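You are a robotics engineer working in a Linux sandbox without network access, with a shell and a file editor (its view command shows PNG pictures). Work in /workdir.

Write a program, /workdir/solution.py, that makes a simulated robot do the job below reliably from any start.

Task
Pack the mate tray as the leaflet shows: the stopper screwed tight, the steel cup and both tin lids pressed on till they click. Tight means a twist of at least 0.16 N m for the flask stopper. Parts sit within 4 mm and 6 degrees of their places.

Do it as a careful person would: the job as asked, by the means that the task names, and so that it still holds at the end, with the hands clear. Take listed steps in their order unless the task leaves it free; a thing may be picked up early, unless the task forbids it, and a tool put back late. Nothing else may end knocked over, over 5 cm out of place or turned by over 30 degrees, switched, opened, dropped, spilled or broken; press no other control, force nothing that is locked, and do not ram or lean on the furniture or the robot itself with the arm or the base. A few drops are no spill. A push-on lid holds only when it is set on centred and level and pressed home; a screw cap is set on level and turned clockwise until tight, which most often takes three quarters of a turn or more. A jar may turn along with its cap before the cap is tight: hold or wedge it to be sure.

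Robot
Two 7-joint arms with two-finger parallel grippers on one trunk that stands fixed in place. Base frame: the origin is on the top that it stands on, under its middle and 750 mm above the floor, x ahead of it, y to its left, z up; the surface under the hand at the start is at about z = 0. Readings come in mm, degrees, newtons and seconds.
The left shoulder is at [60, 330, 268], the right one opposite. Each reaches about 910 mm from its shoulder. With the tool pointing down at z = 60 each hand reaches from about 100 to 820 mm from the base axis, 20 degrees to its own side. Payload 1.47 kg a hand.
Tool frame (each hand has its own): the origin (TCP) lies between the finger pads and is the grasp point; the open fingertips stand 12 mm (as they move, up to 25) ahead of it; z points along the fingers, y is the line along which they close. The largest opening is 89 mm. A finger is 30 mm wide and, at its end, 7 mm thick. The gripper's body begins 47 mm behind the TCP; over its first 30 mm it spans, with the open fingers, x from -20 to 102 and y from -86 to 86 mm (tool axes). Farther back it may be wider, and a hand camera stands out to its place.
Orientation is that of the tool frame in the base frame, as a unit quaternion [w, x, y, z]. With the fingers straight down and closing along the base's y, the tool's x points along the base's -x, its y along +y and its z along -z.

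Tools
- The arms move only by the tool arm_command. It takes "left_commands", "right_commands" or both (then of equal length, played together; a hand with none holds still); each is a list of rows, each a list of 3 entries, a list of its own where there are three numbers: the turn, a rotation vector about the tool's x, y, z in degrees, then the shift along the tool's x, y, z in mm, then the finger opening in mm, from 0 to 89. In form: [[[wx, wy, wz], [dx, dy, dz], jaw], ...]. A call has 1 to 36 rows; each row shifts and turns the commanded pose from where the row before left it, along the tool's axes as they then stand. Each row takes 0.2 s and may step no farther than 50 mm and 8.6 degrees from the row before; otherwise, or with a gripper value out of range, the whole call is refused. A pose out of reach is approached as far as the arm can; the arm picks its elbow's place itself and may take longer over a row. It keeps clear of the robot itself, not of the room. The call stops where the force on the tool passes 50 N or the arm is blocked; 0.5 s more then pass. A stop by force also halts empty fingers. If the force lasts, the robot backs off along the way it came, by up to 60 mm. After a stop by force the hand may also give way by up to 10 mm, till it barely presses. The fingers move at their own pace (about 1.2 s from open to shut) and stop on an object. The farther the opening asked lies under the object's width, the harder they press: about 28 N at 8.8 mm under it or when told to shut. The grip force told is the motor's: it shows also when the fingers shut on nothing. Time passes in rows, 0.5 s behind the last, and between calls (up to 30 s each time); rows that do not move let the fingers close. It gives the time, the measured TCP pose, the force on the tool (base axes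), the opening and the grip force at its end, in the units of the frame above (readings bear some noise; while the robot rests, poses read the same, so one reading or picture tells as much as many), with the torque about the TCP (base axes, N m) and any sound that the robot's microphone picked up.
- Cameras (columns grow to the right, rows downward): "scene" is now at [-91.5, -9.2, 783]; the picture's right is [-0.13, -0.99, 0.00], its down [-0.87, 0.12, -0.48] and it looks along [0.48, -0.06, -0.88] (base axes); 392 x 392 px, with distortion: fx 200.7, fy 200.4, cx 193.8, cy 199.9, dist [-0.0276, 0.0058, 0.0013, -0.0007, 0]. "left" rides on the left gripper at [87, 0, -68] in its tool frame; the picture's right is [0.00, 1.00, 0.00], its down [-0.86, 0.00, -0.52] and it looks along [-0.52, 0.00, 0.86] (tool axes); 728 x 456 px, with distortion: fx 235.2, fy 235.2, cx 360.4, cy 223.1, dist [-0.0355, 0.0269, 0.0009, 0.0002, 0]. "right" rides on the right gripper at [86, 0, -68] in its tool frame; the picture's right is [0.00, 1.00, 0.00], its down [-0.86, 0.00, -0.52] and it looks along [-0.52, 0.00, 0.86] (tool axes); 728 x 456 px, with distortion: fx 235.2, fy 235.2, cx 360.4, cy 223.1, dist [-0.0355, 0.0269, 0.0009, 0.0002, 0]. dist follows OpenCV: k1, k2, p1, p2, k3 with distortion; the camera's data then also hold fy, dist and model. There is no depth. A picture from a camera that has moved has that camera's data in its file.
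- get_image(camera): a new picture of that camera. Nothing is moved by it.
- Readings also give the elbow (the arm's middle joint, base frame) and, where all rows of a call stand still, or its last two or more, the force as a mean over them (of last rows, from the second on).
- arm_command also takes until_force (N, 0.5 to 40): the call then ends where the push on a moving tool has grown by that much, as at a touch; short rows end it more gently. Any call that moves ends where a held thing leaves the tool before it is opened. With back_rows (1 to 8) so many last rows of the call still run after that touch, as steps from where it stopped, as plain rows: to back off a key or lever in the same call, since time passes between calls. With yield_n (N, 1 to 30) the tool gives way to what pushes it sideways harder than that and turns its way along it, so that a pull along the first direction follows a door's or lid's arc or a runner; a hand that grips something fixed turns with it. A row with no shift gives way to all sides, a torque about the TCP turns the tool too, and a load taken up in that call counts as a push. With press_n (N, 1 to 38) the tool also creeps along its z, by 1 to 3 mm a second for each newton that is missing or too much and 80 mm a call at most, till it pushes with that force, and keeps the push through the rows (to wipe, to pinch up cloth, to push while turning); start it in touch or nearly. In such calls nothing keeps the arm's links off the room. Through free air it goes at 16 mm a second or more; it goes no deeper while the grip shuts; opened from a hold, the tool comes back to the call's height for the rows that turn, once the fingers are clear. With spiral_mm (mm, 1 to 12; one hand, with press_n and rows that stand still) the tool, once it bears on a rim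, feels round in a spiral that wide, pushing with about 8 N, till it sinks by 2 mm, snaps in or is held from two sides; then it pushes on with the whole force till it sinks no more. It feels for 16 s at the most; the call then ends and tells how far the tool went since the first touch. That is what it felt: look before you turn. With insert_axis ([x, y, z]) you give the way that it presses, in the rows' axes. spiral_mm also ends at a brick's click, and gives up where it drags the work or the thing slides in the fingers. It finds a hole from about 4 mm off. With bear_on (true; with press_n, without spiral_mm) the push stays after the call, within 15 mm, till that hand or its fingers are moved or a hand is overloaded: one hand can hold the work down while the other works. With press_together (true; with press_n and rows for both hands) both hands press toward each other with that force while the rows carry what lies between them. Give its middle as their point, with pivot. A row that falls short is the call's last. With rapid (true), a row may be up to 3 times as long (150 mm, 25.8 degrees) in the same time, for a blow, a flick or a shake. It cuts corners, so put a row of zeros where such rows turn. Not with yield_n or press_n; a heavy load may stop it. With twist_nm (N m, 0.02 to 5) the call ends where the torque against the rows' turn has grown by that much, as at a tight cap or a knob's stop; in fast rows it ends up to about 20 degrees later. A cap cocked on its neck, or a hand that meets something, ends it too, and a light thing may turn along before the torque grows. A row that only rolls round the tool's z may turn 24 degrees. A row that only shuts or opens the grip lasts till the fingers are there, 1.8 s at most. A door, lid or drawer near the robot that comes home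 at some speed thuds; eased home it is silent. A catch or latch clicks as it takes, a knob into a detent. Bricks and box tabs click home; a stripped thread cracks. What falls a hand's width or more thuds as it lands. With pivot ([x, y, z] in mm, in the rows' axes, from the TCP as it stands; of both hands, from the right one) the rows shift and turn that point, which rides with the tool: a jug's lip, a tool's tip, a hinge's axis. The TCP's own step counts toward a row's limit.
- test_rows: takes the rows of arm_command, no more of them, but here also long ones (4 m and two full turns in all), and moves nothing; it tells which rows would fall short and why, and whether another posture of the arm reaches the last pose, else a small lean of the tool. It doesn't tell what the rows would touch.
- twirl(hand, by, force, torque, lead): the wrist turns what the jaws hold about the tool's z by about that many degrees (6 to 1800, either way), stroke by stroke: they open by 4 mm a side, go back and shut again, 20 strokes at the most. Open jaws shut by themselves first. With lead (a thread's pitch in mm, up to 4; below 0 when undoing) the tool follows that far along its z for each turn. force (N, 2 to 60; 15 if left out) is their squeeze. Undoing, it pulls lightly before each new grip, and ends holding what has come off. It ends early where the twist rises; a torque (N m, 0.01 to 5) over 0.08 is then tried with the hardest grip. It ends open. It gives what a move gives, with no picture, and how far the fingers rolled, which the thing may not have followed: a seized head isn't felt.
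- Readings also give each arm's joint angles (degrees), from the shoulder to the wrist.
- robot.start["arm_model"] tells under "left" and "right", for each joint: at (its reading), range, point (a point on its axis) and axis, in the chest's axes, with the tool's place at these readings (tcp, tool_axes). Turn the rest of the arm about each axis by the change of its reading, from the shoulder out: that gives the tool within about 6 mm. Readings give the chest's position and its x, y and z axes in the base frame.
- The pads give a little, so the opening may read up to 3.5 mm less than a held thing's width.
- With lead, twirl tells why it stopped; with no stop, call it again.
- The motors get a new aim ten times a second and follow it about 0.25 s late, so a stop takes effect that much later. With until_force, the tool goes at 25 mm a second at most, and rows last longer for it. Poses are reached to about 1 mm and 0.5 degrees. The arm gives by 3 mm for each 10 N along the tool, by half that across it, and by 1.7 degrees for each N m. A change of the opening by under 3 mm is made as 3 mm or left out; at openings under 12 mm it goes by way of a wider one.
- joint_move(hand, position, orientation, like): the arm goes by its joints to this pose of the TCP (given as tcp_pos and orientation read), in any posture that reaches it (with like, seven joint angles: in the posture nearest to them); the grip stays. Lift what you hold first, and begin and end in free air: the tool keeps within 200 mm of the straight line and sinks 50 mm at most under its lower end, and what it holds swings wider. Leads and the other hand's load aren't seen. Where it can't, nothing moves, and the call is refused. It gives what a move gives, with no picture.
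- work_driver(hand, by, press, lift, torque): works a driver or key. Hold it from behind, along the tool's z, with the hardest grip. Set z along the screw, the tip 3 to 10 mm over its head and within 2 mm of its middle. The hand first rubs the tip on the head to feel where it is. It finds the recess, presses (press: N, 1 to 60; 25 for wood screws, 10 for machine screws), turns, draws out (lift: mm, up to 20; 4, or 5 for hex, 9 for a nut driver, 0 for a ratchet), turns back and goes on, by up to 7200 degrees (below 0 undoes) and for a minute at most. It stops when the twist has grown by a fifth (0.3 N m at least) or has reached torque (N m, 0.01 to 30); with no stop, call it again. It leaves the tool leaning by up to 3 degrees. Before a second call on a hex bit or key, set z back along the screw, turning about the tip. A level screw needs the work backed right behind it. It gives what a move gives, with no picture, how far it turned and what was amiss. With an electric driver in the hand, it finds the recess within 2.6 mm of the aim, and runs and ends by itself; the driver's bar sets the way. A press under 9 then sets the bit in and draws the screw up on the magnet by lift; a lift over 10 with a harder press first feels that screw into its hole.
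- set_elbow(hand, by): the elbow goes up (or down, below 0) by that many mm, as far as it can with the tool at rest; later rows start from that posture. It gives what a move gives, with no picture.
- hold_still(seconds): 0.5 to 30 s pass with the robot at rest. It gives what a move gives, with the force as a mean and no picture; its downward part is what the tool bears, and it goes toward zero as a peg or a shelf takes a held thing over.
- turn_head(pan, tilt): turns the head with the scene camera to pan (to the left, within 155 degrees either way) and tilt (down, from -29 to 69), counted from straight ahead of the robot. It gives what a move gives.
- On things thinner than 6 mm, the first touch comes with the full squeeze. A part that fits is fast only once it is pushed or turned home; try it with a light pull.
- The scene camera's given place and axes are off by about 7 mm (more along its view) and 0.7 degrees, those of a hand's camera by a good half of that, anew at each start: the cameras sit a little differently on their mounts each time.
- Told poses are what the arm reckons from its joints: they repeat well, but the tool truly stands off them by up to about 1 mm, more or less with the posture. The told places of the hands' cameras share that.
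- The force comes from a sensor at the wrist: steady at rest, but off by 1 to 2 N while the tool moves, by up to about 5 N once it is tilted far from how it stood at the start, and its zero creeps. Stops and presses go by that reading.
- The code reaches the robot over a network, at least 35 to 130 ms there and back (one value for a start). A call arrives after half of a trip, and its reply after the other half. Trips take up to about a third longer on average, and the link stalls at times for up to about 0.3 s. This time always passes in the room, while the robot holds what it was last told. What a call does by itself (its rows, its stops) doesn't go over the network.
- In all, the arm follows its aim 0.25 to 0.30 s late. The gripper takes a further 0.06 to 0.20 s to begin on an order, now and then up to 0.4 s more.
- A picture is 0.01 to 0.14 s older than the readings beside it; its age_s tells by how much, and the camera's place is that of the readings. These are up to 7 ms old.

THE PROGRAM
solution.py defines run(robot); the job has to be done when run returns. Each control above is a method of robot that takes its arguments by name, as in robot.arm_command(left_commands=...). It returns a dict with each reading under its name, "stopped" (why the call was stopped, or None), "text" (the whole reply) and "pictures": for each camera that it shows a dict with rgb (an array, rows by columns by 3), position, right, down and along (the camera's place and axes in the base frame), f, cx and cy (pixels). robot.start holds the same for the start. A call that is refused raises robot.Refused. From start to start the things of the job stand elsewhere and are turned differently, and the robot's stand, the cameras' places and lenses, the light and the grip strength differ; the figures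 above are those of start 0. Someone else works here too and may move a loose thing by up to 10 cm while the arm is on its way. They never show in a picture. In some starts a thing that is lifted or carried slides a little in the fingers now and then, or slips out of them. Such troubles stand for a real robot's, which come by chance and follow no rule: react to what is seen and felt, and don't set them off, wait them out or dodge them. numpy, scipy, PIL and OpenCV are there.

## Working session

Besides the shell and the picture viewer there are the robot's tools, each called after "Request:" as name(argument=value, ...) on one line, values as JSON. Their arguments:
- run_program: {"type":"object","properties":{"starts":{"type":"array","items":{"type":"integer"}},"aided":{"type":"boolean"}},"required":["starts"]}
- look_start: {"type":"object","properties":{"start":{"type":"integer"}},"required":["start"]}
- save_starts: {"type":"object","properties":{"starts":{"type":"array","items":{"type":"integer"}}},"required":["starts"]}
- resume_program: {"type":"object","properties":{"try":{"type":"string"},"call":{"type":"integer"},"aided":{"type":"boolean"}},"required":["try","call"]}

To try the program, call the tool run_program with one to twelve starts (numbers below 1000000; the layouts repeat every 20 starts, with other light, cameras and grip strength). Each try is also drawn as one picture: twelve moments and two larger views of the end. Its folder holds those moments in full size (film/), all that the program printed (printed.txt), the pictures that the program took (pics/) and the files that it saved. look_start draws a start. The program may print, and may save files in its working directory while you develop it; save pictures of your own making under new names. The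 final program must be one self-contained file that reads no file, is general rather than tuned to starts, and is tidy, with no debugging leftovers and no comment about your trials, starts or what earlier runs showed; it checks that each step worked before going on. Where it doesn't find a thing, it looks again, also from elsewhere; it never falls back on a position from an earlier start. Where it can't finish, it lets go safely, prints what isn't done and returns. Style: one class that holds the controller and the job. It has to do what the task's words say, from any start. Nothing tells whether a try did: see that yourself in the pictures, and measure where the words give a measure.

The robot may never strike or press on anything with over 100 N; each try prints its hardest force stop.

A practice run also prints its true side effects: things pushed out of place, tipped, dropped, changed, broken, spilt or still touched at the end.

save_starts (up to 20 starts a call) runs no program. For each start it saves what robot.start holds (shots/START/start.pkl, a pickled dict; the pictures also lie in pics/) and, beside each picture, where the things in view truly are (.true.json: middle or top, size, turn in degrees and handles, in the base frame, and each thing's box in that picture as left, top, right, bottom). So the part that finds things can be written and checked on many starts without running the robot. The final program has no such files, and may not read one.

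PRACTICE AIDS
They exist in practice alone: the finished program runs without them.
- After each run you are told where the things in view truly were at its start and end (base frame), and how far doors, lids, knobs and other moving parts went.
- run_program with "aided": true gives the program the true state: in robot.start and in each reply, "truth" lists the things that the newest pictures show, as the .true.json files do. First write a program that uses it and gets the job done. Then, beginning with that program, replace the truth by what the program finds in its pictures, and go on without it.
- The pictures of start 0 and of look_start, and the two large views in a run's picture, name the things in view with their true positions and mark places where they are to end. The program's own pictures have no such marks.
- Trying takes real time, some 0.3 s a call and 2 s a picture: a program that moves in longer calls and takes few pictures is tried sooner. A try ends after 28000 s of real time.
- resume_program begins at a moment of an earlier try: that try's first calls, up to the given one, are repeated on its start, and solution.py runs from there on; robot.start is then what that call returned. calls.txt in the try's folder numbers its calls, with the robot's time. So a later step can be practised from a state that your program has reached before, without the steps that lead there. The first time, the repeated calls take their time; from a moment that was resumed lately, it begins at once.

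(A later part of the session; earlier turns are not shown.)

```bash
cd /workdir; cat src/6_robot.py
```

```text
# ---------------------------------------------------------------- the controller

OPEN, SHUT = 89, 0
CRUISE = 200      # whatever travels stays above this height
PARKED = 125      # an idle arm is turned outward by this much
HOVER = 60        # a hand looks and lifts this far over its grip
ATTEMPTS = 6      # tries for each part
STANDOFF = 90     # hands that meet in the air close in from this far
PUSH = 50         # a part that lies too close to something is pushed this far
SPARE = 6         # what a plan leaves over at the arm's limits
OUTLOOKS = (420, 180), (360, 110), (360, -110)    # distance and turn of the hands for pictures of the whole table
STILL = [0, 0, 0], [0, 0, 0]

# Where a part is tried next, if it doesn't go in at its measured place.
OFFSETS = [(0, 0)] + [pose(rz=turn)[:2, 0] * reach
                      for reach, first in ((1.2, 0), (2.3, 30)) for turn in range(first, 360, 60)]
SLOT_OFFSETS = (0, 0), (-1.2, 0), (1.2, 0), (0, 0.9), (0, -0.9), (-2.4, 0), (2.4, 0), (-3.6, 0), (3.6, 0)


class Refusal(RuntimeError):
    """The robot didn't accept a call."""


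class MateTrayPacker:
    """Finds the parts and packs them one by one, checking each step.

    A step that goes wrong raises RuntimeError; it is then tried again after a new look.
    """

    def __init__(self, robot):
        self.robot, self.now = robot, dict(robot.start)
        self.arms = {hand: arm_of(robot.start, hand) for hand in OTHER}
        self.mounts = {hand: pose() for hand in OTHER}
        self.aims = {hand: self.tool(hand) for hand in OTHER}
        self.jaws = {hand: OPEN for hand in OTHER}
        self.places = {"mast": pose(), **{f"{hand} base": pose(*self.arms[hand].base) for hand in OTHER}}
        self.seats = {name: (host, seat) for name, (host, seat, _) in HOLDERS.items()}
        self.tables = {}
        self.calibrated = False
        self.held = None
        self.packed = []
        self.attempt = None
        self.failures = []
        self.efforts = {}
        self.clicked = False

    # ------------------------------------------------------------ moving

    def call(self, control, **arguments):
        try:
            self.now = getattr(self.robot, control)(**arguments)
        except self.robot.Refused as refusal:
            raise Refusal(f"{control} was refused: {refusal}") from None
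        self.clicked |= "snap" in str(self.now.get("heard"))
        return self.now["stopped"]

    def tool(self, hand):
        w, x, y, z = self.now[f"{hand}_orientation"]
        return pose_from(self.now[f"{hand}_tcp_pos"], Rotation.from_quat([x, y, z, w]).as_matrix().T)

    def angles(self, hand):
        return np.array(self.now[f"{hand}_joint angles"])

    def play(self, hand, rows, **options):
        """Runs rows with one hand, and tells why they were stopped, if they were."""
        for first in range(0, len(rows), 36):
            if self.call("arm_command", **{f"{hand}_commands": rows[first:first + 36]}, **options):
                break
        for turn, shift, _ in rows:
            self.aims[hand] = self.aims[hand] @ pose(*shift, *turn)
        if self.now["stopped"] or "yield_n" in options:
            self.aims[hand] = self.tool(hand)
        return self.now["stopped"]

    def head_for(self, hand, goal, step, turn_step=8.0, **options):
        return self.play(hand, rows_between(self.aims[hand], goal, self.jaws[hand], step, turn_step), **options)

    def move(self, hand, goal, step=35.0, turn_step=8.0, **options):
        """Goes straight to a pose through free air."""
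        stopped = self.head_for(hand, goal, step, turn_step, **options)
        if stopped or np.linalg.norm(self.tool(hand)[:3, 3] - goal[:3, 3]) > 6:
            self.aims[hand] = self.tool(hand)
            raise RuntimeError(f"the {hand} hand fell short: {stopped}")

    def creep(self, hand, goal):
        """Goes among the things, slowly enough to stop at a touch."""
        self.move(hand, goal, 5.0, 3.0, until_force=5)

    def settle(self, hand, goal):
        """Goes to a pose nearby as exactly as the arm can."""
        self.swing(hand, goal, self.angles(hand))

    def set_jaws(self, hand, opening):
        self.jaws[hand] = opening
        self.play(hand, [[*STILL, opening]])

    def swing(self, hand, goal, angles):
        x, y, z, w = Rotation.from_matrix(goal[:3, :3]).as_quat()
        if self.call("joint_move", hand=hand, position=goal[:3, 3].tolist(),
                     orientation=[w, x, y, z], like=angles.tolist()):
            self.aims[hand] = self.tool(hand)
            raise RuntimeError(f"the {hand} arm was stopped: {self.now['stopped']}")
        self.aims[hand] = goal

    def load(self, hand):
        return self.held if self.held and self.held.hand == hand else None

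    def aloft(self, hand, tool, load):
        """The pose over this one, drawn in as far as reach demands, that passes over all parts."""
        arm, lowest = self.arms[hand], tool[2, 3] - 25
        if load:
            lowest = min(lowest, apply(tool @ load.pose, SHAPES[load.name].skin)[:, 2].min())
        above = raised(tool, max(CRUISE - lowest, 0))
        inward = pose(*pose(rz=bearing_of(arm, tool))[:3, 0] * -20)
        for _ in range(6):
            if self.elbow_room(hand, above) < 45 or (gap_between(pose(*arm.base), above) > 560
                                                     and angles_for(arm, raised(above, 12)) is None):
                above = inward @ above
        return above

    def room(self, tool, opening, load=None, ignore=None):
        """How far a hand and its load stay from the things."""
        things = [(SHAPES[name], place) for name, place in self.places.items() if name != ignore]
        room = room_around(gripper_shape(round(opening)), tool, things)
        return room_around(SHAPES[load.name], tool @ load.pose, things, room) if load else room

    def elbow_room(self, hand, tool, opening=60):
        """How far a hand stays from the other arm, while that one is parked."""
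        other, arm = OTHER[hand], self.arms[OTHER[hand]]
        things = [(SHAPES[f"{other} {part}"], pose(*arm.base, rz=turn))
                  for part, turn in (("arm", -PARKED * arm.side), ("base", 0))]
        return room_around(gripper_shape(round(opening)), tool, things, 45.0)

    def stance(self, hand, tool, spare=0):
        """The joint angles for a pose if the arm's links are free there, or None."""
        arm = self.arms[hand]
        angles = angles_for(arm, tool, spare / 2)
        if angles is None:
            return None
        links = links_of(arm, angles)
        wrist = links[12:][links[12:, 2] < 430]
        if len(wrist) and np.linalg.norm(wrist[:, :2] - arm.base[:2], axis=1).min() < 137 + spare:
            return None
        for name in ("mast", "wall", "leaflet"):
            if name in self.places and distance_to(
                    SHAPES[name].solids, apply(inverse(self.places[name]), links)).min() < 58 + spare:
                return None
        return angles

    def legs(self, hand, start, goal):
        """Poses with joint angles for a swing between two postures, or None if something is in its way."""
        arm, load = self.arms[hand], self.load(hand)
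        change = np.abs(goal - start)
        tools = [posture(arm, angles)[0]
                 for angles in np.linspace(start, goal, int(max(change[:6].max() / 4, change[6] / 15)) + 3)]
        rooms = [min(self.room(tool, self.jaws[hand], load), self.elbow_room(hand, tool) - 20) for tool in tools]
        if min(rooms) < min(20, rooms[0] - 1, rooms[-1] - 1):
            return None
        tilted = load and lean_of(tools[-1] @ DOWN) > 8 > max(lean_of(tools[end] @ load.pose) for end in (0, -1))
        count = int(max(change[0] / 100, change[6] / 60 if tilted else 0)) + 1
        legs = []
        for angles in np.linspace(start, goal, count + 1)[1:]:
            tool = posture(arm, angles)[0]
            if tilted:
                tool = upright(tool @ load.pose, tool[:3, 3]) @ inverse(load.pose)
            legs.append((tool, angles))
        return legs

    def travel(self, hand, goal):
        """Rises, swings over the things and comes straight down to a pose."""
        self.park(OTHER[hand])
        self.rise(hand)
        self.swing_to(hand, self.aloft(hand, goal, self.load(hand)))
        if self.tool(hand)[2, 3] > goal[2, 3] + 3:
            self.move(hand, goal)

    def rise(self, hand):
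        above = self.aloft(hand, self.tool(hand), self.load(hand))
        if above[2, 3] > self.tool(hand)[2, 3] + 5:
            self.move(hand, above)

    def detours(self, hand, tool):
        """Postures near a pose that lead away from the wall, the mast and the other arm."""
        arm, postures = self.arms[hand], []
        bearing, radius = bearing_of(arm, tool), gap_between(pose(*arm.base), tool)
        for turn, distance in ((0, 360), (-15, np.clip(radius, 330, 600)), (-15, 400)):
            detour = around(arm, bearing + turn * np.sign(bearing), distance, max(tool[2, 3], 320))
            detour[:3, :3] = pose(rz=turn * np.sign(bearing))[:3, :3] @ tool[:3, :3]
            postures.append(angles_for(arm, detour))
        return [angles for angles in postures if angles is not None]

    def routes(self, hand, goal):
        """The free ways to a pose, the straight one first; each is a list of poses with joint angles."""
        start, end = self.angles(hand), angles_for(self.arms[hand], goal)
        leaving, coming = self.detours(hand, self.tool(hand)), self.detours(hand, goal)
        routes = [[], *([via] for via in coming + leaving), *([a, b] for a in leaving for b in coming)]
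        for route in routes if end is not None else ():
            legs = [self.legs(hand, *pair) for pair in zip([start, *route], [*route, end])]
            if None not in legs:
                yield sum(legs, [])[:-1] + [(goal, end)]

    def swing_to(self, hand, goal):
        """Swings to a pose, by a detour if need be."""
        for route in self.routes(hand, goal):
            try:
                for tool, angles in route:
                    self.swing(hand, tool, angles)
                return
            except Refusal:
                continue
        raise RuntimeError(f"the {hand} hand has no free way")

    def park(self, hand):
        arm = self.arms[hand]
        rest = around(arm, -PARKED * arm.side, 440, 335)
        if gap_between(self.tool(hand), rest) > 20:
            self.rise(hand)
            self.swing_to(hand, rest)

    # ------------------------------------------------------------ looking

    def look(self, hand):
        self.call("hold_still", seconds=0.5)
        picture = self.robot.get_image(camera=hand)["pictures"][hand]
        gripper = gripper_shape(max(round(self.now[f"{hand}_opening"]), 11))
        view = view_of(picture, hand, [(gripper.solids[:-1], self.tool(hand))])
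        view.camera = view.told @ self.mounts[hand]
        return view

    def scene(self):
        """Where all things are, the held part included."""
        if self.held:
            return {**self.places, self.held.name: self.tool(self.held.hand) @ self.held.pose}
        return dict(self.places)

    def with_contents(self, name, place):
        """The places of a thing and of all that sits in it."""
        places = {name: place}
        for part, (host, seat) in self.seats.items():
            if host == name:
                places.update(self.with_contents(part, place @ seat))
        return places

    def put(self, name, place):
        self.places.update(self.with_contents(name, place))
        if name == "leaflet":
            self.places["wall"] = pose(place[0, 3] + 97, rz=-90)

    def measure(self, views, name, span=4.0):
        """Measures a thing near its known place; tells how much of it is in sight, and what share is confirmed."""
        places, start = self.scene(), self.places[name]
        standing = lean_of(start) < 1
        pivot = start if standing else pose(*apply(start, SHAPES[name].middle))
        turn = 0.0 if standing and (name == "straw" or not SHAPES[name].repeat) else 3.0
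        end_on = standing and "divider" in name and all(
            abs(apply(inverse(start), view.camera[:3, 3])[1]) < 35 for view in views)
        spans = (0 if end_on else span, span, 0, 0, 0, turn)
        places[name] = best_shift(views, name, places, pivot, lattice(spans, (0.8, 0.8, 1, 1, 1, 1.5)))
        seen, share = fit_edges(views, places, {name: (pivot, (3, 3, 0.7, 0.25, 0.25, turn) if name == "tray" else spans)})[name]
        if name == "tray":
            places[name] = at_height(upright(places[name], apply(places[name], (0, 0, SHAPES[name].high[2]))), 0)
        return places[name], seen, share

    def confirm(self, views, name, span=4.0):
        place, seen, share = self.measure(views, name, span)
        if share < 0.35:
            raise RuntimeError(f"the {name} isn't where it was expected")
        if seen > 40:
            self.put(name, place)

    def measure_held(self, view):
        """Measures how the held part sits in the fingers, where it may slide down or tip; tells whether that worked."""
        name, tool, places = self.held.name, self.tool(self.held.hand), self.scene()
        view, pads = without_edges(view, places, name), tool @ pose(z=finger_reach(self.held.width) - 8)
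        pivot = upright(pads @ DOWN, pads[:3, 3])
        slide = 0 if "divider" in name else 10  # a divider is seen end on, and shows only its side shift
        spans = (0, 1, slide, 0, 12 if SHAPES[name].high[2] > 50 else 0, 0)
        places[name] = best_shift([view], name, places, pivot, lattice(spans, (1, 0.5, 1, 1, 1, 1)))
        leeway = np.where(spans, (1, 0.7, 1, 1, 1, 1), (0.1, 0, 0, 0.3, 0.1, 0.1))
        _, share = fit_edges([view], places, {name: (pivot, leeway)})[name]
        if share > 0.3:
            self.held.pose = inverse(tool) @ places[name]
        return share > 0.3

    # ------------------------------------------------------------ finding

    def views_of(self, hand, place):
        """Close pictures of a place from three sides."""
        arm, views = self.arms[hand], []
        bearing, radius = bearing_of(arm, place), gap_between(pose(*arm.base), place)
        for turn in (180, 60, -60):
            for height, inward in ((225, 0), (225, 60), (290, 0), (290, 80), (300, 160)):
                tool = around(arm, bearing, max(radius - inward, 250 + inward), height, turn)
                if (self.stance(hand, tool, SPARE) is not None and self.room(tool, OPEN, self.load(hand)) > 25
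                        and self.elbow_room(hand, tool, OPEN) > 40):
                    self.travel(hand, tool)
                    views.append(self.look(hand))
                    break
        return views

    def overview(self, radius, turn):
        """Pictures of the whole table."""
        views = []
        for hand, arm in self.arms.items():
            self.set_jaws(hand, OPEN)
            for bearing in (-55, -15, 25, 60):
< truncated lines 309-356 >
...         edges = refine(views, name, places, True)
            found = [Record(place=places[name], colours=edges, edges=edges)]
        else:
            found = list(self.sightings(views, name, area, False))
        if fallen and not any(each.edges > 0.7 for each in found):
            found += [each for each in self.sightings(views, name, area, True)
                      if name in HOLDERS or lean_of(each.place) > 10 or each.place[2, 3] > 6]
        return max((each for each in found if each.colours > 0.43), key=lambda each: each.colours * each.edges,
                   default=None)

    def find(self, views, name, area=WHOLE_TABLE, astray=False):
        """Searches the pictures for a thing; tells whether they show it.

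        A thing that has gone astray may have fallen over, and gets a close look where it seems to be.
        """
        best = self.likeliest(views, name, area, astray and name in STEPS)
        if astray and best and (best.edges < 0.45 or lean_of(best.place) > 3):
            spot = best.place @ pose(*SHAPES[name].middle)
            views += self.views_of(self.held.hand if self.held else "left" if spot[1, 3] > 0 else "right", spot)
            best = self.likeliest(views, name, area_around(spot, 120), name in STEPS)
        if best is None or best.edges < 0.3:
            return False
        self.put(name, best.place)
        return True

    def seek(self, views, names, needed, astray=False):
        """Finds the things, looking from elsewhere while the pictures don't show all that are needed."""
        for outlook in (None, *OUTLOOKS[::-1]):
            if outlook:
                views += self.overview(*outlook)
            names = [name for name in names if not self.find(views, name, astray=astray) and name in needed]
            if not names:
                return
        raise RuntimeError(f"the {names[0]} is nowhere to be seen")

    def calibrate(self, views):
        """Fits the cameras' seats on the hands and the things' places to each other."""
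        loose = {name: (place, (3, 3, 0, 0, 0, 2 if SHAPES[name].repeat and name != "straw" else 0))
                 for name, place in self.places.items() if SHAPES[name].edges}
        self.calibrated = True
        return fit_edges(views, self.places, loose, (6, 5, 4, 3, 2, 1.5, 1.5), self.mounts)

    def survey(self):
        """Finds all things on the table, first by their colours, then by their edges."""
        for hand in OTHER:
            self.move(hand, at_height(self.tool(hand), 335))
        views = self.overview(*OUTLOOKS[0])
        self.seek(views, LOOSE, set(LOOSE) - {"carton"})
        for hand in reversed(self.arms):
            views += self.views_of(hand, self.places["tray"])
        self.calibrate(views)
        self.seek(views, [name for name in LOOSE if SHAPES[name].edges
                          and not self.find(views, name, area_around(self.places[name], 15))], LOOSE)
        return self.calibrate(views)

    def look_again(self, hand, name, spot):
        """Looks around the spot of a mishap, and searches for all that isn't where it was; tells what is missing."""
        views, missing = self.views_of(hand, spot), []
        things = [*(each for each in LOOSE if SHAPES[each].edges), name]
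        for thing in sorted(dict.fromkeys(things), key=lambda each: each in self.places):
            if thing in self.packed or thing == name and (self.held or name == "stopper" and self.is_in_place(name)):
                continue
            if thing in self.places:
                place, seen, share = self.measure(views, thing)
                if share > 0.4 and seen > 30:
                    self.put(thing, place)
                if share > 0.4 or gap_between(self.places[thing], spot) > 200 or seen < 60 and thing != name:
                    continue
            self.seats.pop(thing, None)
            if not self.find(views, thing, area_around(spot, 230), astray=True):
                missing.append(thing)
        return views, missing

    # ------------------------------------------------------------ planning

    def effort(self, load, tool, opening):
        """What it costs to bring a hand down to a pose to take or leave a load; infinite if that can't be done."""
        key = load.hand, opening, (np.round(tool, 2) + 0.0).tobytes()
        if key not in self.efforts:
            self.efforts[key] = self.effort_anew(load, tool, opening)
        return self.efforts[key]

    def effort_anew(self, load, tool, opening):
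        hand, hover = load.hand, raised(tool, HOVER)
        if abs(tool[2, 1]) > 0.14 or apply(tool, gripper_shape(round(opening)).skin)[:, 2].min() < 0:
            return np.inf
        angles = self.stance(hand, tool, SPARE)
        if angles is None or self.stance(hand, hover, SPARE) is None:
            return np.inf
        room, elbow_room = self.room(tool, opening, None, load.name), self.elbow_room(hand, tool, opening)
        above = self.aloft(hand, hover, load)
        if room <= 2 or self.stance(hand, above) is None:
            return np.inf
        for share in (0, 0.3, 0.6, 1):
            between = hover + share * (above - hover)
            room = min(room, self.room(between, opening, None, load.name))
            elbow_room = min(elbow_room, self.elbow_room(hand, between, opening))
            if room <= 2 or elbow_room < 8 or (gap_between(hover, between) > 1
                                               and self.room(between, opening, load, load.name) < 6):
                return np.inf
        radius = gap_between(pose(*self.arms[hand].base), tool)
        failures = sum(hand == other and np.abs(tool - failed)[:3, :3].max() < 0.4 and gap_between(tool, failed) < 40
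                       for other, failed in self.failures)
        return (5 * failures + 20 / room + (45 - elbow_room) ** 2 / 50 + max(abs(angles[6]) - 110, 0) / 25
                + max(abs(radius - 420) - 150, 0) / 50)

    def best_goal(self, load, goals):
        """The cheapest of the goals for a part in a hand, with its cost."""
        costs = []
        for goal in goals:
            tool = goal @ inverse(load.pose)
            blind = (self.places["tray"] - tool)[:3, 3] @ tool[:3, 0]
            costs.append(self.effort(load, tool, load.width + 9) + max(blind, -30) / 25)
        return goals[np.argmin(costs)], min(costs)

    def best_transfer(self, name, source, goals, tilts):
        """The cheapest hand, grip and goal for carrying a part from the source to one of the goals, or None."""
        model, best = SHAPES[name], Record(cost=np.inf)
        jaw = model.jaw + 10 * (lean_of(source) > 12 and "divider" in name)
        source = righted(name, source)
        for tilt in tilts:
            for hand in OTHER:
                for grip in grips_of(name, tilt):
                    plan = Record(name=name, hand=hand, pose=inverse(grip), width=model.width, jaw=jaw)
                    plan.cost = self.effort(plan, source @ grip, jaw) + abs(tilt) / 6
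                    if plan.cost < best.cost:
                        plan.goal, cost = self.best_goal(plan, goals)
                        plan.cost += cost + abs(wrap(yaw_of(plan.goal) - yaw_of(source))) / 200
                        best = min(best, plan, key=lambda each: each.cost)
            if best.cost < abs(tilt) / 6 + 4:
                break
        return best if best.cost < np.inf else None

    def homes(self, name, exact):
        """A part's place in the tray, turned as the leaflet draws it or in any way that fits."""
        host, place, _ = STEPS[name]
        turn = SHAPES[name].repeat if exact or "divider" in name else 0
        return [self.places[host] @ place @ pose(rz=angle) for angle in range(0, 360, turn or 15)]

    def plan_packing(self, name, source):
        """A way to pack a part; if that is easy enough, turned just as the leaflet draws it."""
        tilts = (0, -15, 15, -25, 25) if STEPS[name][0] == "tray" else (0,)
        plan = self.best_transfer(name, source, self.homes(name, True), tilts)
        if SHAPES[name].repeat and (plan is None or plan.cost > 12):
            plan = self.best_transfer(name, source, self.homes(name, False), tilts)
        return plan

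    def free_spots(self, name):
        """The best spots on the table for setting a part down."""
        points = np.array([(x, y, 10.0) for x in range(180, 481, 25) for y in range(-275, 276, 25)])
        room = np.min([distance_to(SHAPES[other].solids, apply(inverse(place), points))
                       for other, place in self.places.items() if other != name], axis=0)
        merit = np.minimum(room, 95) - np.linalg.norm(points[:, :2] - (320, 0), axis=1) / 15
        return [pose(*points[index, :2]) for index in np.argsort(-merit)[:12] if room[index] > 45]

    def plan_relay(self, name):
        """A way to stand a part on a free spot from which it can be packed, or None."""
        for spot in self.free_spots(name) if name not in HOLDERS else ():
            if self.plan_packing(name, spot):
                goals = [spot @ pose(rz=turn) for turn in range(0, 360, 15)]
                plan = self.best_transfer(name, self.places[name], goals, (0, -15, 15, -25, 25, -35, 35))
                if plan:
                    return plan
        return None

    def meeting_for(self, giving, taking):
        """A part's pose in the air at which one hand can give it to the other, with its cost."""
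        grips = {each.hand: inverse(each.pose) for each in (giving, taking)}
        room = min(room_around(gripper_shape(round(giving.jaw)), grips[giving.hand] @ pose(z=-back),
                               [(gripper_shape(taking.jaw), grips[taking.hand])]) for back in (0, 20))
        for roll in (0, -30, 30, -60, 60, -90, 90, -120, 120, -150, 150, 180) if room > 2 else ():
            place = meeting(self.arms[giving.hand].side, *grips.values(), roll)
            tools = [(hand, place @ grip @ pose(z=-back)) for hand, grip in grips.items() for back in (0, STANDOFF)]
            if all(tool[2, 2] < 0.1 and self.stance(hand, tool, 20) is not None for hand, tool in tools):
                return place, 20 / room
        return None, np.inf

    def pinchings(self, name, source):
        """The ways to pick up a part that has fallen over, the cheapest first."""
        plans = []
        for (pinch, width, bite), hand, play in product(pinches_of(name, source), OTHER, (16, 7)):
            plan = Record(name=name, hand=hand, pose=inverse(pinch), width=width, jaw=width + play)
            tool = raised(source @ pinch, 2)  # the fingertips may come down to what the part lies on
            plan.cost = self.effort(plan, tool, plan.jaw) + lean_of(tool @ DOWN) / 10 + 4 / bite + (16 - play) / 2
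            if plan.cost < np.inf and self.room(tool, width - 4, None, name) > 0:
                plans.append(plan)
        return sorted(plans, key=lambda plan: plan.cost)

    def plan_handover(self, name):
        """A way for one hand to pick up a part that has fallen over and for the other to take it, or None."""
        model, best = SHAPES[name], Record(cost=np.inf)
        for giving in self.pinchings(name, self.places[name]):
            for grip in grips_of(name, 0) if giving.cost < best.cost - 2 else ():
                square = np.abs(giving.pose[1, :3] @ grip[:3, :2]).max() > 0.99 or "divider" in name
                taking = Record(name=name, hand=OTHER[giving.hand], pose=inverse(grip),
                                width=model.width, jaw=model.jaw)
                place, cost = self.meeting_for(giving, taking) if square else (None, np.inf)
                if place is not None:
                    cost += giving.cost + min(self.best_goal(taking, self.homes(name, False))[1], 30)
                    if cost < best.cost:
                        best = Record(cost=cost, giving=giving, taking=taking, place=place)
        return best if best.cost < np.inf else None

    def room_for(self, name, place):
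        """How far a part at this pose stays from the other things."""
        return room_around(SHAPES[name], place,
                           [(SHAPES[other], where) for other, where in self.places.items() if other != name])

    def plan_removal(self, name):
        """A way to lay a fallen part on a free spot, where it can be gripped anywhere, or None."""
        model, source = SHAPES[name], self.places[name]
        for plan in self.pinchings(name, source)[:8]:
            lowest = min(apply(source, model.skin)[:, 2].min(),
                         apply(source @ inverse(plan.pose), gripper_shape(round(plan.width)).skin)[:, 2].min())
            lying = pose(*-apply(source, model.middle)[:2], 0.5 - lowest) @ source
            goals = [spot @ pose(rz=turn) @ lying for spot in self.free_spots(name) for turn in range(0, 360, 45)]
            goals = sorted(goals, key=lambda goal: -self.room_for(name, goal))[:24]
            if goals and self.room_for(name, goals[-1]) > 5:
                plan.goal, cost = self.best_goal(plan, goals)
                if cost < np.inf:
                    return plan
        return None

    def strokes(self, name, way):
        """The first and last tool poses with which shut fingers can push a part along the x of a frame."""
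        model, source = SHAPES[name], self.places[name]
        skin, tip = apply(inverse(way) @ source, model.skin), finger_reach(SHUT)
        for aside, turn in product((0, -8, 8), range(0, 360, 90)):
            height, room = 1.5, -np.inf
            while room <= 2 and height < skin[:, 2].max() - 2:
                path = [way @ pose(skin[:, 0].min() - 22 + along, aside, height + tip, rz=turn) @ DOWN
                        for along in np.linspace(0, PUSH + 10, 5)]
                room = min(self.room(tool, SHUT, None, name) for tool in path)
                height += max(2.1 - room, 0.5)
            if room > 2 and room_around(gripper_shape(SHUT), path[2], [(model, source)]) < -1.5:
                yield path[0], path[-1]

    def plan_push(self, name):
        """A way to push a fallen part to where the fingers fit around it, or None."""
        source, plans = self.places[name], []
        for turn in (0, 180, 90, 270):
            way = pose(*apply(source, SHAPES[name].middle)[:2], rz=heading_of(name, source) + turn)
            path = [pose(*way[:3, 0] * along) @ source for along in np.linspace(0, PUSH, 3)]
            rooms = [self.room_for(name, place) for place in path]
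            if min(rooms) > min(rooms[0], 0) - 1.5 and self.pinchings(name, path[-1]):
                for (first, last), hand in product(self.strokes(name, way), OTHER):
                    plan = Record(name=name, hand=hand, pose=inverse(first) @ source, first=first, last=last)
                    plan.cost = self.effort(plan, first, SHUT) + self.effort(plan, last, SHUT) + first[2, 3]
                    plans.append(plan)
        return min((plan for plan in plans if plan.cost < np.inf), key=lambda plan: plan.cost, default=None)
```

```bash
cd /workdir; sed -n 300,362p src/6_robot.py
```

```text
                    break
        return views

    def overview(self, radius, turn):
        """Pictures of the whole table."""
        views = []
        for hand, arm in self.arms.items():
            self.set_jaws(hand, OPEN)
            for bearing in (-55, -15, 25, 60):
                self.travel(hand, around(arm, bearing * arm.side, radius, 335, turn))
                views.append(self.look(hand))
            self.tables.setdefault(hand, table_colour(views[-4:]))
        return views

    def spots_of(self, name, fallen):
        """The coloured spots of a thing and of what stands out of it."""
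        spots = {colour: points for colour, points in SHAPES[name].spots.items() if colour != "table" or not fallen}
        for part, place in list(self.with_contents(name, pose()).items())[1:]:
            colour, points = next(iter(SHAPES[part].spots.items()))
            points = np.c_[apply(place, points[:, :3]), points[:, 3:] @ place[:3, :3].T]
            points = points[points[:, 2] > SHAPES[name].high[2] + 2]
            if len(points):
                spots.setdefault(colour, points)
        return spots

    def sightings(self, views, name, area, fallen):
        """The places where the pictures may show a thing, each with its scores for colours and edges."""
        spots, scene, own = self.spots_of(name, fallen), self.scene(), self.with_contents(name, pose())
        others = {other: place for other, place in scene.items() if other not in own}
        known = {other: place for other, place in others.items() if other in BACKDROP or fallen and other in STEPS
                 or not SHAPES[other].spots or next(iter(spots)) in SHAPES[other].spots}
        supports = {other: place for other, place in others.items() if SHAPES[other].edges}
        middle, turns = SHAPES[name].middle, [pose()]
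        if name == "tray" or fallen and len(spots) == 1:  # its colours don't tell which way round it is
            turns.append(pose(rz=180) if name == "tray" else pose(*2 * middle, rx=180))
        heights = height_map(others) if fallen else None
        poses, scores = search(views, self.tables, name, spots, area, known, heights)
        for found, colours in zip(poses, scores):
            if not (self.calibrated and SHAPES[name].edges):
                yield Record(place=found, colours=colours, edges=1.0)
            elif colours > max(0.75 * scores.max(), 0.4):
                for turn, level in product(turns, {True, not fallen}):
                    place = levelled(name, found @ turn, heights) if fallen and level else found @ turn
                    places = {**scene, **self.with_contents(name, place)}
                    glossy = name == "straw" and lean_of(place) > 35  # its gleam would be taken for its edges
                    edges = colours ** 2 if glossy else refine(views, name, places, level)
                    if fallen:
                        edges *= resting(name, places[name], supports) * (1 if level else 0.9)
                        edges *= 1 if lean_of(places[name]) < 35 else 0.9
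                    yield Record(place=places[name], colours=colours, edges=edges)

    def likeliest(self, views, name, area, fallen):
        """The best sighting of a thing, or None."""
        if name in HOLDERS:
            host, seat, _ = HOLDERS[name]
            places = {**self.scene(), name: self.places[host] @ seat}
            edges = refine(views, name, places, True)
            found = [Record(place=places[name], colours=edges, edges=edges)]
        else:
            found = list(self.sightings(views, name, area, False))
        if fallen and not any(each.edges > 0.7 for each in found):
            found += [each for each in self.sightings(views, name, area, True)
                      if name in HOLDERS or lean_of(each.place) > 10 or each.place[2, 3] > 6]
```

```bash
cd /workdir; cat src/7_job.py
```

```text
    # ------------------------------------------------------------ handling

    def feel_down(self, hand, stages, force, **options):
        """Goes down by stages of (depth, mm a row) till the push has grown by that force."""
        down, rows = self.tool(hand)[:3, :3].T @ (0, 0, -1), []
        for depth, step in stages:
            count = int(np.ceil(depth / step))
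            rows += [[[0, 0, 0], (down * depth / max(count, 1)).tolist(), self.jaws[hand]]] * count
        return self.play(hand, rows, until_force=force, **options)

    def lean(self, hand, force):
        """Bears down harder by that force, without being pushed aside; tells the force reached."""
        give = give_of(self.arms[hand], self.angles(hand))
        self.head_for(hand, pose(*-force * give) @ self.aims[hand], 4.0)
        return self.now[f"{hand}_ft_force"][2]

    def holds(self, hand, width):
        self.set_jaws(hand, SHUT)
        return abs(self.now[f"{hand}_opening"] - width) < 3

    def reach_for(self, name, hand, grip, opening):
        """Closes in on a thing, looking at it on the way."""
        def over(height):
            return raised(righted(name, self.places[name]) @ grip, height)

        def check():
            if lean_of(self.places[name]) < 35:  # a fallen part has just had a close look
                self.confirm([self.look(hand)], name)

        self.attempt = hand, over(0)
        self.travel(hand, self.aloft(hand, over(HOVER + 10), None))
        self.jaws[hand] = opening
        check()
        self.creep(hand, over(HOVER))
        check()
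        self.settle(hand, over(HOVER))
        self.creep(hand, over(0))
        check()

    def take(self, plan):
        """Grips a part as planned and lifts it."""
        name, hand, grip = plan.name, plan.hand, inverse(plan.pose)
        if "divider" in name:
            self.attempt = hand, self.places[name] @ grip
            self.confirm(self.views_of(hand, self.places[name]), name, 8.0)
        self.reach_for(name, hand, grip, plan.jaw)
        if not self.holds(hand, plan.width):
            raise RuntimeError(f"the fingers didn't get the {name}")
        self.seats.pop(name, None)
        source = righted(name, self.places.pop(name))
        x, _, z = (inverse(self.tool(hand)) @ source - plan.pose)[:3, 3]
        self.held = Record(name=name, hand=hand, pose=pose(x, 0, z) @ plan.pose, width=plan.width,
                           rest=source if lean_of(plan.pose @ DOWN) > 55 else None, seat=None, tried=False)
        self.move(hand, raised(self.aims[hand], HOVER), 12)

    def hand_over(self, plan):
        """Passes the held part to the other hand."""
        name, giver, taker = self.held.name, self.held.hand, plan.taking.hand
        giving, taking = plan.place @ inverse(self.held.pose), plan.place @ inverse(plan.taking.pose)
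        self.held.tried = True
        self.travel(giver, giving)
        self.set_jaws(taker, plan.taking.jaw)
        self.swing_to(taker, taking @ pose(z=-STANDOFF))
        try:
            self.creep(taker, taking)
            if not self.holds(taker, plan.taking.width):
                raise RuntimeError(f"the {taker} hand didn't get the {name}")
        except RuntimeError:
            self.set_jaws(taker, plan.taking.jaw)
            self.move(taker, taking @ pose(z=-STANDOFF), 15)
            raise
        self.set_jaws(giver, plan.giving.jaw)
        self.held = Record(name=name, hand=taker, pose=plan.taking.pose, width=plan.taking.width,
                           rest=None, seat=None, tried=False)
        self.attempt = taker, taking
        self.move(giver, giving @ pose(z=-STANDOFF), 15)

    def push(self, plan):
        """Pushes a fallen part along with shut fingers."""
        hand = plan.hand
        self.attempt = hand, plan.first
        self.travel(hand, raised(plan.first, HOVER))
        self.set_jaws(hand, SHUT)
        self.creep(hand, plan.first)
        self.head_for(hand, plan.last, 4.0, until_force=6)
        self.move(hand, raised(self.aims[hand], HOVER), 15)
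        self.set_jaws(hand, OPEN)

    def leave(self, host, seat):
        """Notes that the held part now sits in a host."""
        self.seats[self.held.name] = host, seat
        self.places[self.held.name], self.held = self.places[host] @ seat, None

    def withdraw(self, hand, opening):
        self.set_jaws(hand, opening)
        self.move(hand, raised(self.aims[hand], HOVER), 15)

    def set_down(self, place):
        """Sets the held part on the table."""
        name, hand = self.held.name, self.held.hand
        self.attempt = hand, place @ inverse(self.held.pose)
        self.travel(hand, self.aloft(hand, raised(place @ inverse(self.held.pose), 30), self.held))
        self.measure_held(self.look(hand))
        self.creep(hand, raised(place @ inverse(self.held.pose), 30))
        self.feel_down(hand, [(40, 1.5)], 4)
        opening = min(self.held.width + 22, OPEN)
        self.places[name], self.held = place, None
        self.withdraw(hand, opening)

    def sink(self, home, depth):
        """Feels the held part down toward the tool's home pose; tells whether it got there."""
        name, hand = self.held.name, self.held.hand

        def height():
            return self.tool(hand)[2, 3] - home[2, 3]

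        if "divider" in name and self.feel_down(hand, [(min(14, height() - 4), 1.2)], 5, yield_n=1):
            return False
        for leaning in (False, True):
            if leaning and "divider" in name and height() > 30:
                break
            if leaning:
                self.lean(hand, 8)
                self.lean(hand, -8)
            slow = np.clip(height() - depth + 8, 0, max(height() - 4, 0))
            self.feel_down(hand, [(slow, 1.2), (height() - 4 - slow, 4), (16, 1.5)], 3)
            if height() < SEATED.get(name, min(13, depth - 3)):
                return True
        return False

    def insert(self, host, seat, depth):
        """Lines the held part up over its seat in the host, and feels it in."""
        name, hand = self.held.name, self.held.hand

        def over(height):
            return raised(self.places[host] @ seat @ inverse(self.held.pose), height)

        def line_up():
            view = self.look(hand)
            if not self.measure_held(view):
                raise RuntimeError(f"the {name} doesn't sit in the fingers as it should")
            self.confirm([view], host)
            if self.stance(hand, over(0)) is None or self.room(over(0), self.held.width + 9) < 0:
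                self.held.tried = True
                raise RuntimeError(f"the {name} can't be put in as it is held")

        self.attempt, self.clicked = (hand, over(0)), False
        self.travel(hand, self.aloft(hand, over(depth + 25), self.held))
        line_up()
        self.creep(hand, over(depth + 12))
        for x, y in SLOT_OFFSETS if "divider" in name else OFFSETS:
            line_up()
            self.settle(hand, pose(*over(0)[:3, :2] @ (x, y)) @ over(depth + 7))
            if self.sink(over(0), depth):
                break
            if "divider" in name:  # if it was stopped over the rim, it has slid down in the fingers
                self.held.pose = self.held.pose @ pose(z=min(over(depth)[2, 3] - self.tool(hand)[2, 3], 0))
            self.move(hand, at_height(self.aims[hand], over(depth + 12)[2, 3]), 10)
        else:
            self.held.tried = True
            raise RuntimeError(f"the {name} doesn't go into the {host}")
        if name not in SEATED or name == "cup":
            self.lean(hand, 9)
            self.lean(hand, -9)

    def put_back(self):
        """Puts the held part into its holder if it has one, or else on a free spot."""
        load, self.efforts = self.held, {}
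        turns = [pose(rz=turn) for turn in range(0, 360, 15)]
        if load.name in HOLDERS and load.rest is None:
            host, seat, depth = HOLDERS[load.name]
            goal, cost = self.best_goal(load, [self.places[host] @ seat @ turn
                                               for turn in turns[::12 if "divider" in load.name else 1]])
            if cost < np.inf:
                seat = inverse(self.places[host]) @ goal
                self.insert(host, seat, depth)
                self.leave(host, seat)
                return self.withdraw(load.hand, SHAPES[load.name].jaw)
        if load.rest is not None:
            return self.set_down(load.rest)
        for spot in self.free_spots(load.name):
            goal, cost = self.best_goal(load, [spot @ turn for turn in turns])
            if cost < np.inf:
                return self.set_down(goal)
        raise RuntimeError(f"there is no room to set the {load.name} down")

    def touch_top(self, hand, name):
        """Sets the shut fingertips on a packed part; tells how far it stands over its place."""
        top = self.places[name][:3, 3] + (0, 0, SHAPES[name].high[2] + finger_reach(SHUT))
        self.set_jaws(hand, SHUT)
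        self.settle(hand, pose_from(top + (0, 0, 14), self.tool(hand)[:3, :3].T))
        self.feel_down(hand, [(22, 1.5)], 3)
        return self.tool(hand)[2, 3] - top[2]

    def press_on(self, hand, name):
        """Presses on a lid or the cup, harder and harder, till it clicks."""
        self.touch_top(hand, name)
        rest, force = self.aims[hand], 0.0
        for _ in range(8):
            force = self.lean(hand, min(10, 47 - force))
            if self.clicked or force > 45.5:
                break
        self.head_for(hand, rest, 5.0)
        self.move(hand, raised(rest, 30), 15)
        if not self.clicked:
            raise RuntimeError(f"the {name} didn't click")

    def free_turn(self, hand, hold):
        """The first and last angle of the longest stroke that the hand has room for about a pose."""
        limits = []
        for direction in (-10, 10):
            limit, wrist = 0, angles_for(self.arms[hand], hold)[6]
            while abs(limit) < 170:
                tool = hold @ pose(rz=limit + direction)
                angles = self.stance(hand, tool)
                if (angles is None or abs(angles[6] - wrist) > 30 or self.elbow_room(hand, tool) < 20
                        or self.room(tool, 50, None, "stopper") < 3):
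                    break
                limit, wrist = limit + direction, angles[6]
            limits.append(limit)
        return max(limits[0], limits[1] - 170), limits[1]

    def twist(self, hand, angle, force, turn_step, torque):
        """Turns the stopper while pressing the flask down, so that the flask can't turn along.

        Tells whether the torque was reached.
        """
        self.lean(hand, force)
        torque -= min(self.now[f"{hand}_ft_torque"][2], 0.05)
        goal = self.aims[hand] @ pose(z=angle * 3 / 360, rz=angle)
        stopped = self.head_for(hand, goal, 5.0, turn_step, twist_nm=torque)
        if not stopped:
            self.lean(hand, -force)
        return "torque" in str(stopped)

    def regrip(self, hand, tool):
        self.set_jaws(hand, SHAPES["stopper"].width + 10)
        self.move(hand, tool, turn_step=24)
        self.settle(hand, tool)
        if not self.holds(hand, SHAPES["stopper"].width):
            raise RuntimeError("the fingers lost the stopper")

    def screw(self, hand):
        """Runs the stopper down its thread by strokes, then tightens it."""
        hold = at_height(self.tool(hand), self.places["flask"][2, 3] + 183)
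        first, last = self.free_turn(hand, hold)
        seated = last > 20 and self.twist(hand, last, 22, 10, 0.15)
        for _ in range(1300 // max(last - first, 40)):
            self.regrip(hand, hold @ pose(rz=first))
            if seated:
                break
            seated = self.twist(hand, last - first, 22, 10, 0.15)
        for force in (28, 38):
            if self.twist(hand, min(last - first, 60), force, 2.5, 0.33):
                return
            self.regrip(hand, hold @ pose(rz=first))
        raise RuntimeError("the stopper didn't get tight")

    # ------------------------------------------------------------ the job

    def is_in_place(self, name):
        return name in self.seats and self.seats[name][0] == STEPS[name][0]

    def pick_up_fallen(self, name):
        """Gets a fallen part upright into a hand, or else moves it to where that can be done."""
        if plan := self.plan_handover(name):
            self.take(plan.giving)
            self.hand_over(plan)
            self.efforts = {}
            goal, cost = self.best_goal(self.held, self.homes(name, True))
            if cost > 12:
                goal, cost = self.best_goal(self.held, self.homes(name, False))
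            return goal if cost < np.inf else self.put_back()
        if plan := self.plan_removal(name):
            self.take(plan)
            self.set_down(plan.goal)
        elif plan := self.plan_push(name):
            self.push(plan)
        else:
            raise RuntimeError(f"neither hand can get hold of the {name}")
        del self.places[name]
        self.take_stock(plan.hand, name, self.tool(plan.hand))
        return None

    def fetch(self, name):
        """Takes a part with a grip that can pack it; if need be, it is first moved or stood up."""
        for _ in range(4):
            self.efforts = {}
            plan, goal = self.plan_packing(name, self.places[name]), None
            relay = self.plan_relay(name) if plan is None or plan.cost > 12 else None
            if relay and (plan is None or relay.cost < plan.cost - 4):
                self.take(relay)
                self.set_down(relay.goal)
            elif plan:
                self.take(plan)
                goal = plan.goal
            else:
                goal = self.pick_up_fallen(name)
            if goal is not None:
                self.held.seat = inverse(self.places[STEPS[name][0]]) @ goal
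                return
        raise RuntimeError(f"neither hand can fetch the {name}")

    def stow(self, name):
        """Puts the held part into its place, fastens it and checks it."""
        (host, _, depth), hand, seat = STEPS[name], self.held.hand, self.held.seat
        self.insert(host, seat, depth)
        self.leave(host, seat)
        if name == "stopper":
            return self.tighten(hand)
        self.withdraw(hand, SHAPES[name].width + 9)
        self.confirm([self.look(hand)], name)
        if host != "tray":
            self.press_on(hand, name)

    def tighten(self, hand):
        """Screws down the stopper, on which the hand's fingers lie, and checks it."""
        self.screw(hand)
        self.withdraw(hand, SHAPES["stopper"].width + 9)
        if self.touch_top(hand, "stopper") > 3:
            raise RuntimeError("the stopper isn't down on its seat")

    def finish(self, name):
        """Carries a part's step on from where it stands."""
        if not self.is_in_place(name) or STEPS[name][0] != "tray" and name != "stopper" and not self.clicked:
            if not self.held:
                self.fetch(name)
            self.stow(name)
        elif name == "stopper":
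            self.efforts = {}
            plan = self.best_transfer(name, self.places[name], [self.places[name]], (0,))
            if plan is None:
                raise RuntimeError("neither hand can reach the stopper")
            self.reach_for("flask", plan.hand, self.seats[name][1] @ inverse(plan.pose), plan.jaw)
            self.regrip(plan.hand, self.aims[plan.hand])
            self.tighten(plan.hand)

    def get_clear(self):
        """Lifts the working hand after a mishap; tells where that happened."""
        hand, spot = self.attempt
        self.settle(hand, self.tool(hand))
        if not self.held:
            self.set_jaws(hand, min(self.now[f"{hand}_opening"] + 9, OPEN))
        elif not self.holds(hand, self.held.width):
            spot, self.held = self.scene()[self.held.name], None
            self.set_jaws(hand, 30)
        self.rise(hand)
        return hand, spot

    def take_stock(self, hand, name, spot):
        """Looks where things are now; a held part is put back if it is in the way of that, or of no use as it is held."""
        views, missing = self.look_again(hand, name, spot)
        needed = {name, STEPS[name][0]}.intersection(missing)
        if self.held and (needed or self.held.tried or self.held.seat is None):
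            self.put_back()
        elif self.held:
            self.held.tried = True
        self.seek(views, missing, needed, astray=True)

    def recover(self, name):
        self.failures.append(self.attempt)
        hand, spot = self.get_clear()
        self.take_stock(hand, name, spot)

    def pack(self, name):
        """Does one step of the leaflet; tells whether it worked."""
        for attempt in range(ATTEMPTS):
            try:
                if attempt:
                    self.recover(name)
                self.finish(name)
                self.packed.append(name)
                return True
            except RuntimeError as trouble:
                self.report(trouble)
        return False

    def report(self, trouble):
        print(f"Trouble: {trouble}.")

    def clear_away(self):
        """Sets down what is held, and takes both hands away."""
        try:
            if len(self.packed) < len(STEPS) and self.attempt:
                self.get_clear()
            if self.held:
                self.put_back()
            for hand in OTHER:
                self.park(hand)
        except RuntimeError as trouble:
            self.report(trouble)

    def run(self):
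        try:
            self.survey()
            for name in STEPS:
                if not self.pack(name):
                    break
        except RuntimeError as trouble:
            self.report(trouble)
        self.clear_away()
        left = [name for name in STEPS if name not in self.packed]
        print(f"Not packed: {', '.join(left)}." if left else "The tray is packed.")


def run(robot):
    MateTrayPacker(robot).run()
```

```bash
cd /workdir; cat tools/t_find.py tools/build.py tools/res.sh tools/par.sh; cat dev/common.py; ls tools runs
```

```text
exec(open('/workdir/tools/show.py').read())
S=pickle.load(open('runs/set.pkl','rb'))
class T(MateTrayPacker):
    def move(s,*a): pass
    def tool(s,h): return pose()
    def overview(s,*a):
        if s.tables: raise RuntimeError('second overview')
        s.tables={h:table_colour([v for v in s.V[:8] if v.hand==h]) for h in OTHER}; return s.V[:8]
    def views_of(s,h,p): return [v for v in s.V[8:] if v.hand==h]
    def sightings(s,v,n,*a):
        r=list(super().sightings(v,n,*a)); s.log[n]=sorted(r,key=lambda e:-e.colours*e.edges); return r
for s in map(int,sys.argv[1:]):
    d=S[s]; P=poses(d['truth'].values()); m=T(Record(start=pickle.load(open('shots/0/start.pkl','rb')))); m.V=[view(L) for L in d['looks']]; m.log={}; t=time.time()
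    try: m.survey()
    except RuntimeError as e: print(s,'FAIL',e)
    out=[]
    for n,r in m.log.items():
        if n not in m.places: out.append('**%s missing %s'%(n,['%.2f %.2f %d'%(e.colours,e.edges,gap_between(e.place,P[n])) for e in r[:2]])); continue
        e=gap_between(m.places[n],P[n]); y=wrap(yaw_of(m.places[n])-yaw_of(P[n]),SHAPES[n].repeat or 1e-9)
        nxt=max([b.colours*b.edges for b in r if gap_between(b.place,r[0].place)>25 or n=='tray' and abs(wrap(yaw_of(b.place)-yaw_of(r[0].place)))>90]+[0])/(r[0].colours*r[0].edges)
        bad=e>(2.5 if n not in('leaflet','carton') else 12) or abs(y)>4
        if bad or r[0].colours<.62 or r[0].edges<(.45 if n!="carton" else .3) or nxt>(.6 if n!="tray" else .76) and n not in("leaflet","carton"): out.append('%s%s %.0f/%.0f c%.2f e%.2f n%.2f'%('**'*int(bad),n,e,y,r[0].colours,r[0].edges,nxt))
    print(s,'%.0fs'%(time.time()-t),'dm',[round(float(np.abs(np.r_[(D:=inverse(d['mounts'][h])@m.mounts[h])[:3,3],5*turn_of(D)]).max()),1) for h in OTHER],' | '.join(out),flush=True)
import sys,glob
files=sorted(glob.glob('/workdir/src/[0-9]*.py'))
code=''.join(open(f).read() for f in files)
if len(sys.argv)>1: code+='\n\n'+open('/workdir/dev/'+sys.argv[1]+'.py').read()
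for a in sys.argv[2:]: code=code.replace('\n'+a.split('=')[0]+'=','\n'+a+' #',1)
open('/workdir/solution.py','w').write(code); print(len(code.splitlines()),'lines')
#!/bin/bash
# res.sh runprefix : drop-test summary
for r in /workdir/runs/$1*; do echo "### $(basename $r)"; grep -aE "^DROP|^RESULT|TROUBLE|find result|HANDOVER|NUDGE|PLAN|^END|Error" $r/log.txt | grep -av "test drop" | sed 's/TROUBLE [a-z]* *[a-z]* the/! /; s/, /,/g; s/find result/f/; s/; the commanded pose.*//; s/^ *//' | cut -c1-${W:-120}; done
#!/bin/bash
s=$1; shift; export OMP_NUM_THREADS=1 OPENBLAS_NUM_THREADS=1; python $s 0 "$@" > /tmp/o0 2>&1 & python $s 1 "$@" > /tmp/o1 2>&1; wait; cat /tmp/o0 /tmp/o1
import pickle,time,os,json
NAMES={'mate tray':'tray','small gourd':'gourd','small yerba tin':'yerba tin','small sugar tin':'sugar tin','small flask':'flask','steel straw':'straw','straw brush':'brush','yerba tin lid':'yerba lid','sugar tin lid':'sugar lid','flask stopper':'stopper','steel cup':'cup','drilled block':'block','divider stand':'stand','cracker box':'carton'}
def poses(things):
    out={}
    for t in things:
        T=pose(*t['centre'][:2],t['foot_top_z'][0],0,0,t['yaw']); n=NAMES.get(t['name'],t['name'])
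        out[n]=T@pose(0,1) if n=='straw' else T
    return out
LOG=open('log.txt','w')
def log(*a): print(*a,file=LOG,flush=True)
def six(T): return np.round(np.r_[T[:3,3],turn_of(T)],1).tolist()
class Spy:
    def __init__(s,robot): s.r=robot; s.start=robot.start; s.Refused=robot.Refused; s.n=0; s.truth={}; s.pics=[]; s.inhand=None; s.note(robot.start)
    def note(s,r):
        if 'left_orientation' in r: s.last=r
        for t in r.get('truth') or []:
            o=s.truth.get(t['name']); n=NAMES.get(t['name'],t['name'])
            if o and n!=s.handled() and (np.abs(np.subtract(o['centre'],t['centre'])).max()>4 or abs(o['tilt']-t['tilt'])>4): log('  SHIFT',n,o['centre'],o['yaw'],'->',t['centre'],t['yaw'],'tilt',t['tilt'])
            s.truth[t['name']]=t
            if n==s.handled():
                h=s.hand(); w,x,y,z=s.last[h+'_orientation']; loc=Rotation.from_quat([x,y,z,w]).inv().apply(np.subtract(t['centre'],s.last[h+'_tcp_pos']))
                if s.inhand and s.inhand[:2]==(n,h) and np.abs(loc-s.inhand[2]).max()>2.5: log('  SLIDE',n,np.round(loc-s.inhand[2],1),'tilt',t['tilt'],'call',s.n)
                if not s.inhand or s.inhand[:2]!=(n,h) or np.abs(loc-s.inhand[2]).max()>2.5: s.inhand=n,h,loc
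        if not s.handled(): s.inhand=None
    def handled(s): return None
    def __getattr__(s,k):
        def f(**a):
            s.n+=1
            try: r=getattr(s.r,k)(**a)
            except s.r.Refused as e: log('   #%d'%s.n,k,'REFUSED',e); raise
            s.note(r)
            if k=='get_image': s.pics.append(r['pictures'][a['camera']]); return r
            h=a.get('hand') or ('left' if 'left_commands' in a else 'right')
            if k not in('hold_still','test_rows'):
                o={x:v for x,v in a.items() if 'commands' not in x and x not in('position','orientation','like','hand')}
                extra={x:v for x,v in r.items() if x not in s.start and x not in('pictures','text','truth') and 'allow' not in x and 'stopped' not in x and 'mean' not in x and 'stops so' not in x}
                log('   #%d %.1f'%(s.n,r['time_s']),k[:5],h[0],len(a.get(h+'_commands',[])) or '',o or '',r[h+'_tcp_pos'],'F',r[h+'_ft_force'],'Tz',r[h+'_ft_torque'][2],'o',r[h+'_opening'],(r['stopped'] or '').split(';')[0].replace('the force on the tool changed by as much as was asked','touch'),extra or '', np.round(r[h+'_joint angles']).astype(int).tolist() if k=='joint_move' else '')
            return r
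        return f
runs:
002_start1
003_start0
004_start0
005_start9
006_start0
007_start6
007_start9
008_start0
009_start0
010_start0
011_start0
012_start0
013_start0
014_start0
015_start0
016_start0
017_start0
018_start0
019_start0
020_start20
020_start21
020_start22
020_start23
020_start24
020_start25
020_start26
020_start27
020_start28
020_start29
020_start30
020_start31
021_start28
022_start32
022_start33
022_start34
022_start35
022_start36
022_start37
022_start38
022_start39
022_start41
022_start42
022_start43
022_start46
023_start38
024_start38
025_start0
026_start60
026_start61
026_start62
026_start63
026_start64
026_start65
026_start66
026_start67
026_start68
026_start69
026_start70
026_start71
027_start60
028_start61
029_start62
029_start63
029_start64
029_start65
029_start66
029_start67
029_start68
029_start69
029_start70
029_start71
029_start72
029_start73
030_start80
030_start81
030_start82
030_start83
031_start82
032_start83
033_start81
034_start80
035_start83
036_start80
037_start80
038_start84
038_start85
038_start86
038_start87
col.pkl
fall.pkl
held.pkl
mount0.pkl
set.pkl

tools:
__pycache__
ba.py
base.py
build.py
c.py
cam.py
colfit.py
colstat.py
dev.py
dev2.py
dims.py
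dims2.py
fall.py
lg.sh
meas.py
mkfall.py
mkset.py
mont.py
ms.sh
o.py
par.sh
res.sh
show.py
slides.py
t_edges.py
t_fall.py
t_find.py
t_fit.py
t_held.py
t_held2.py
t_held3.py
t_plan.py
t_rescue.py
t_why.py
truth.py
```

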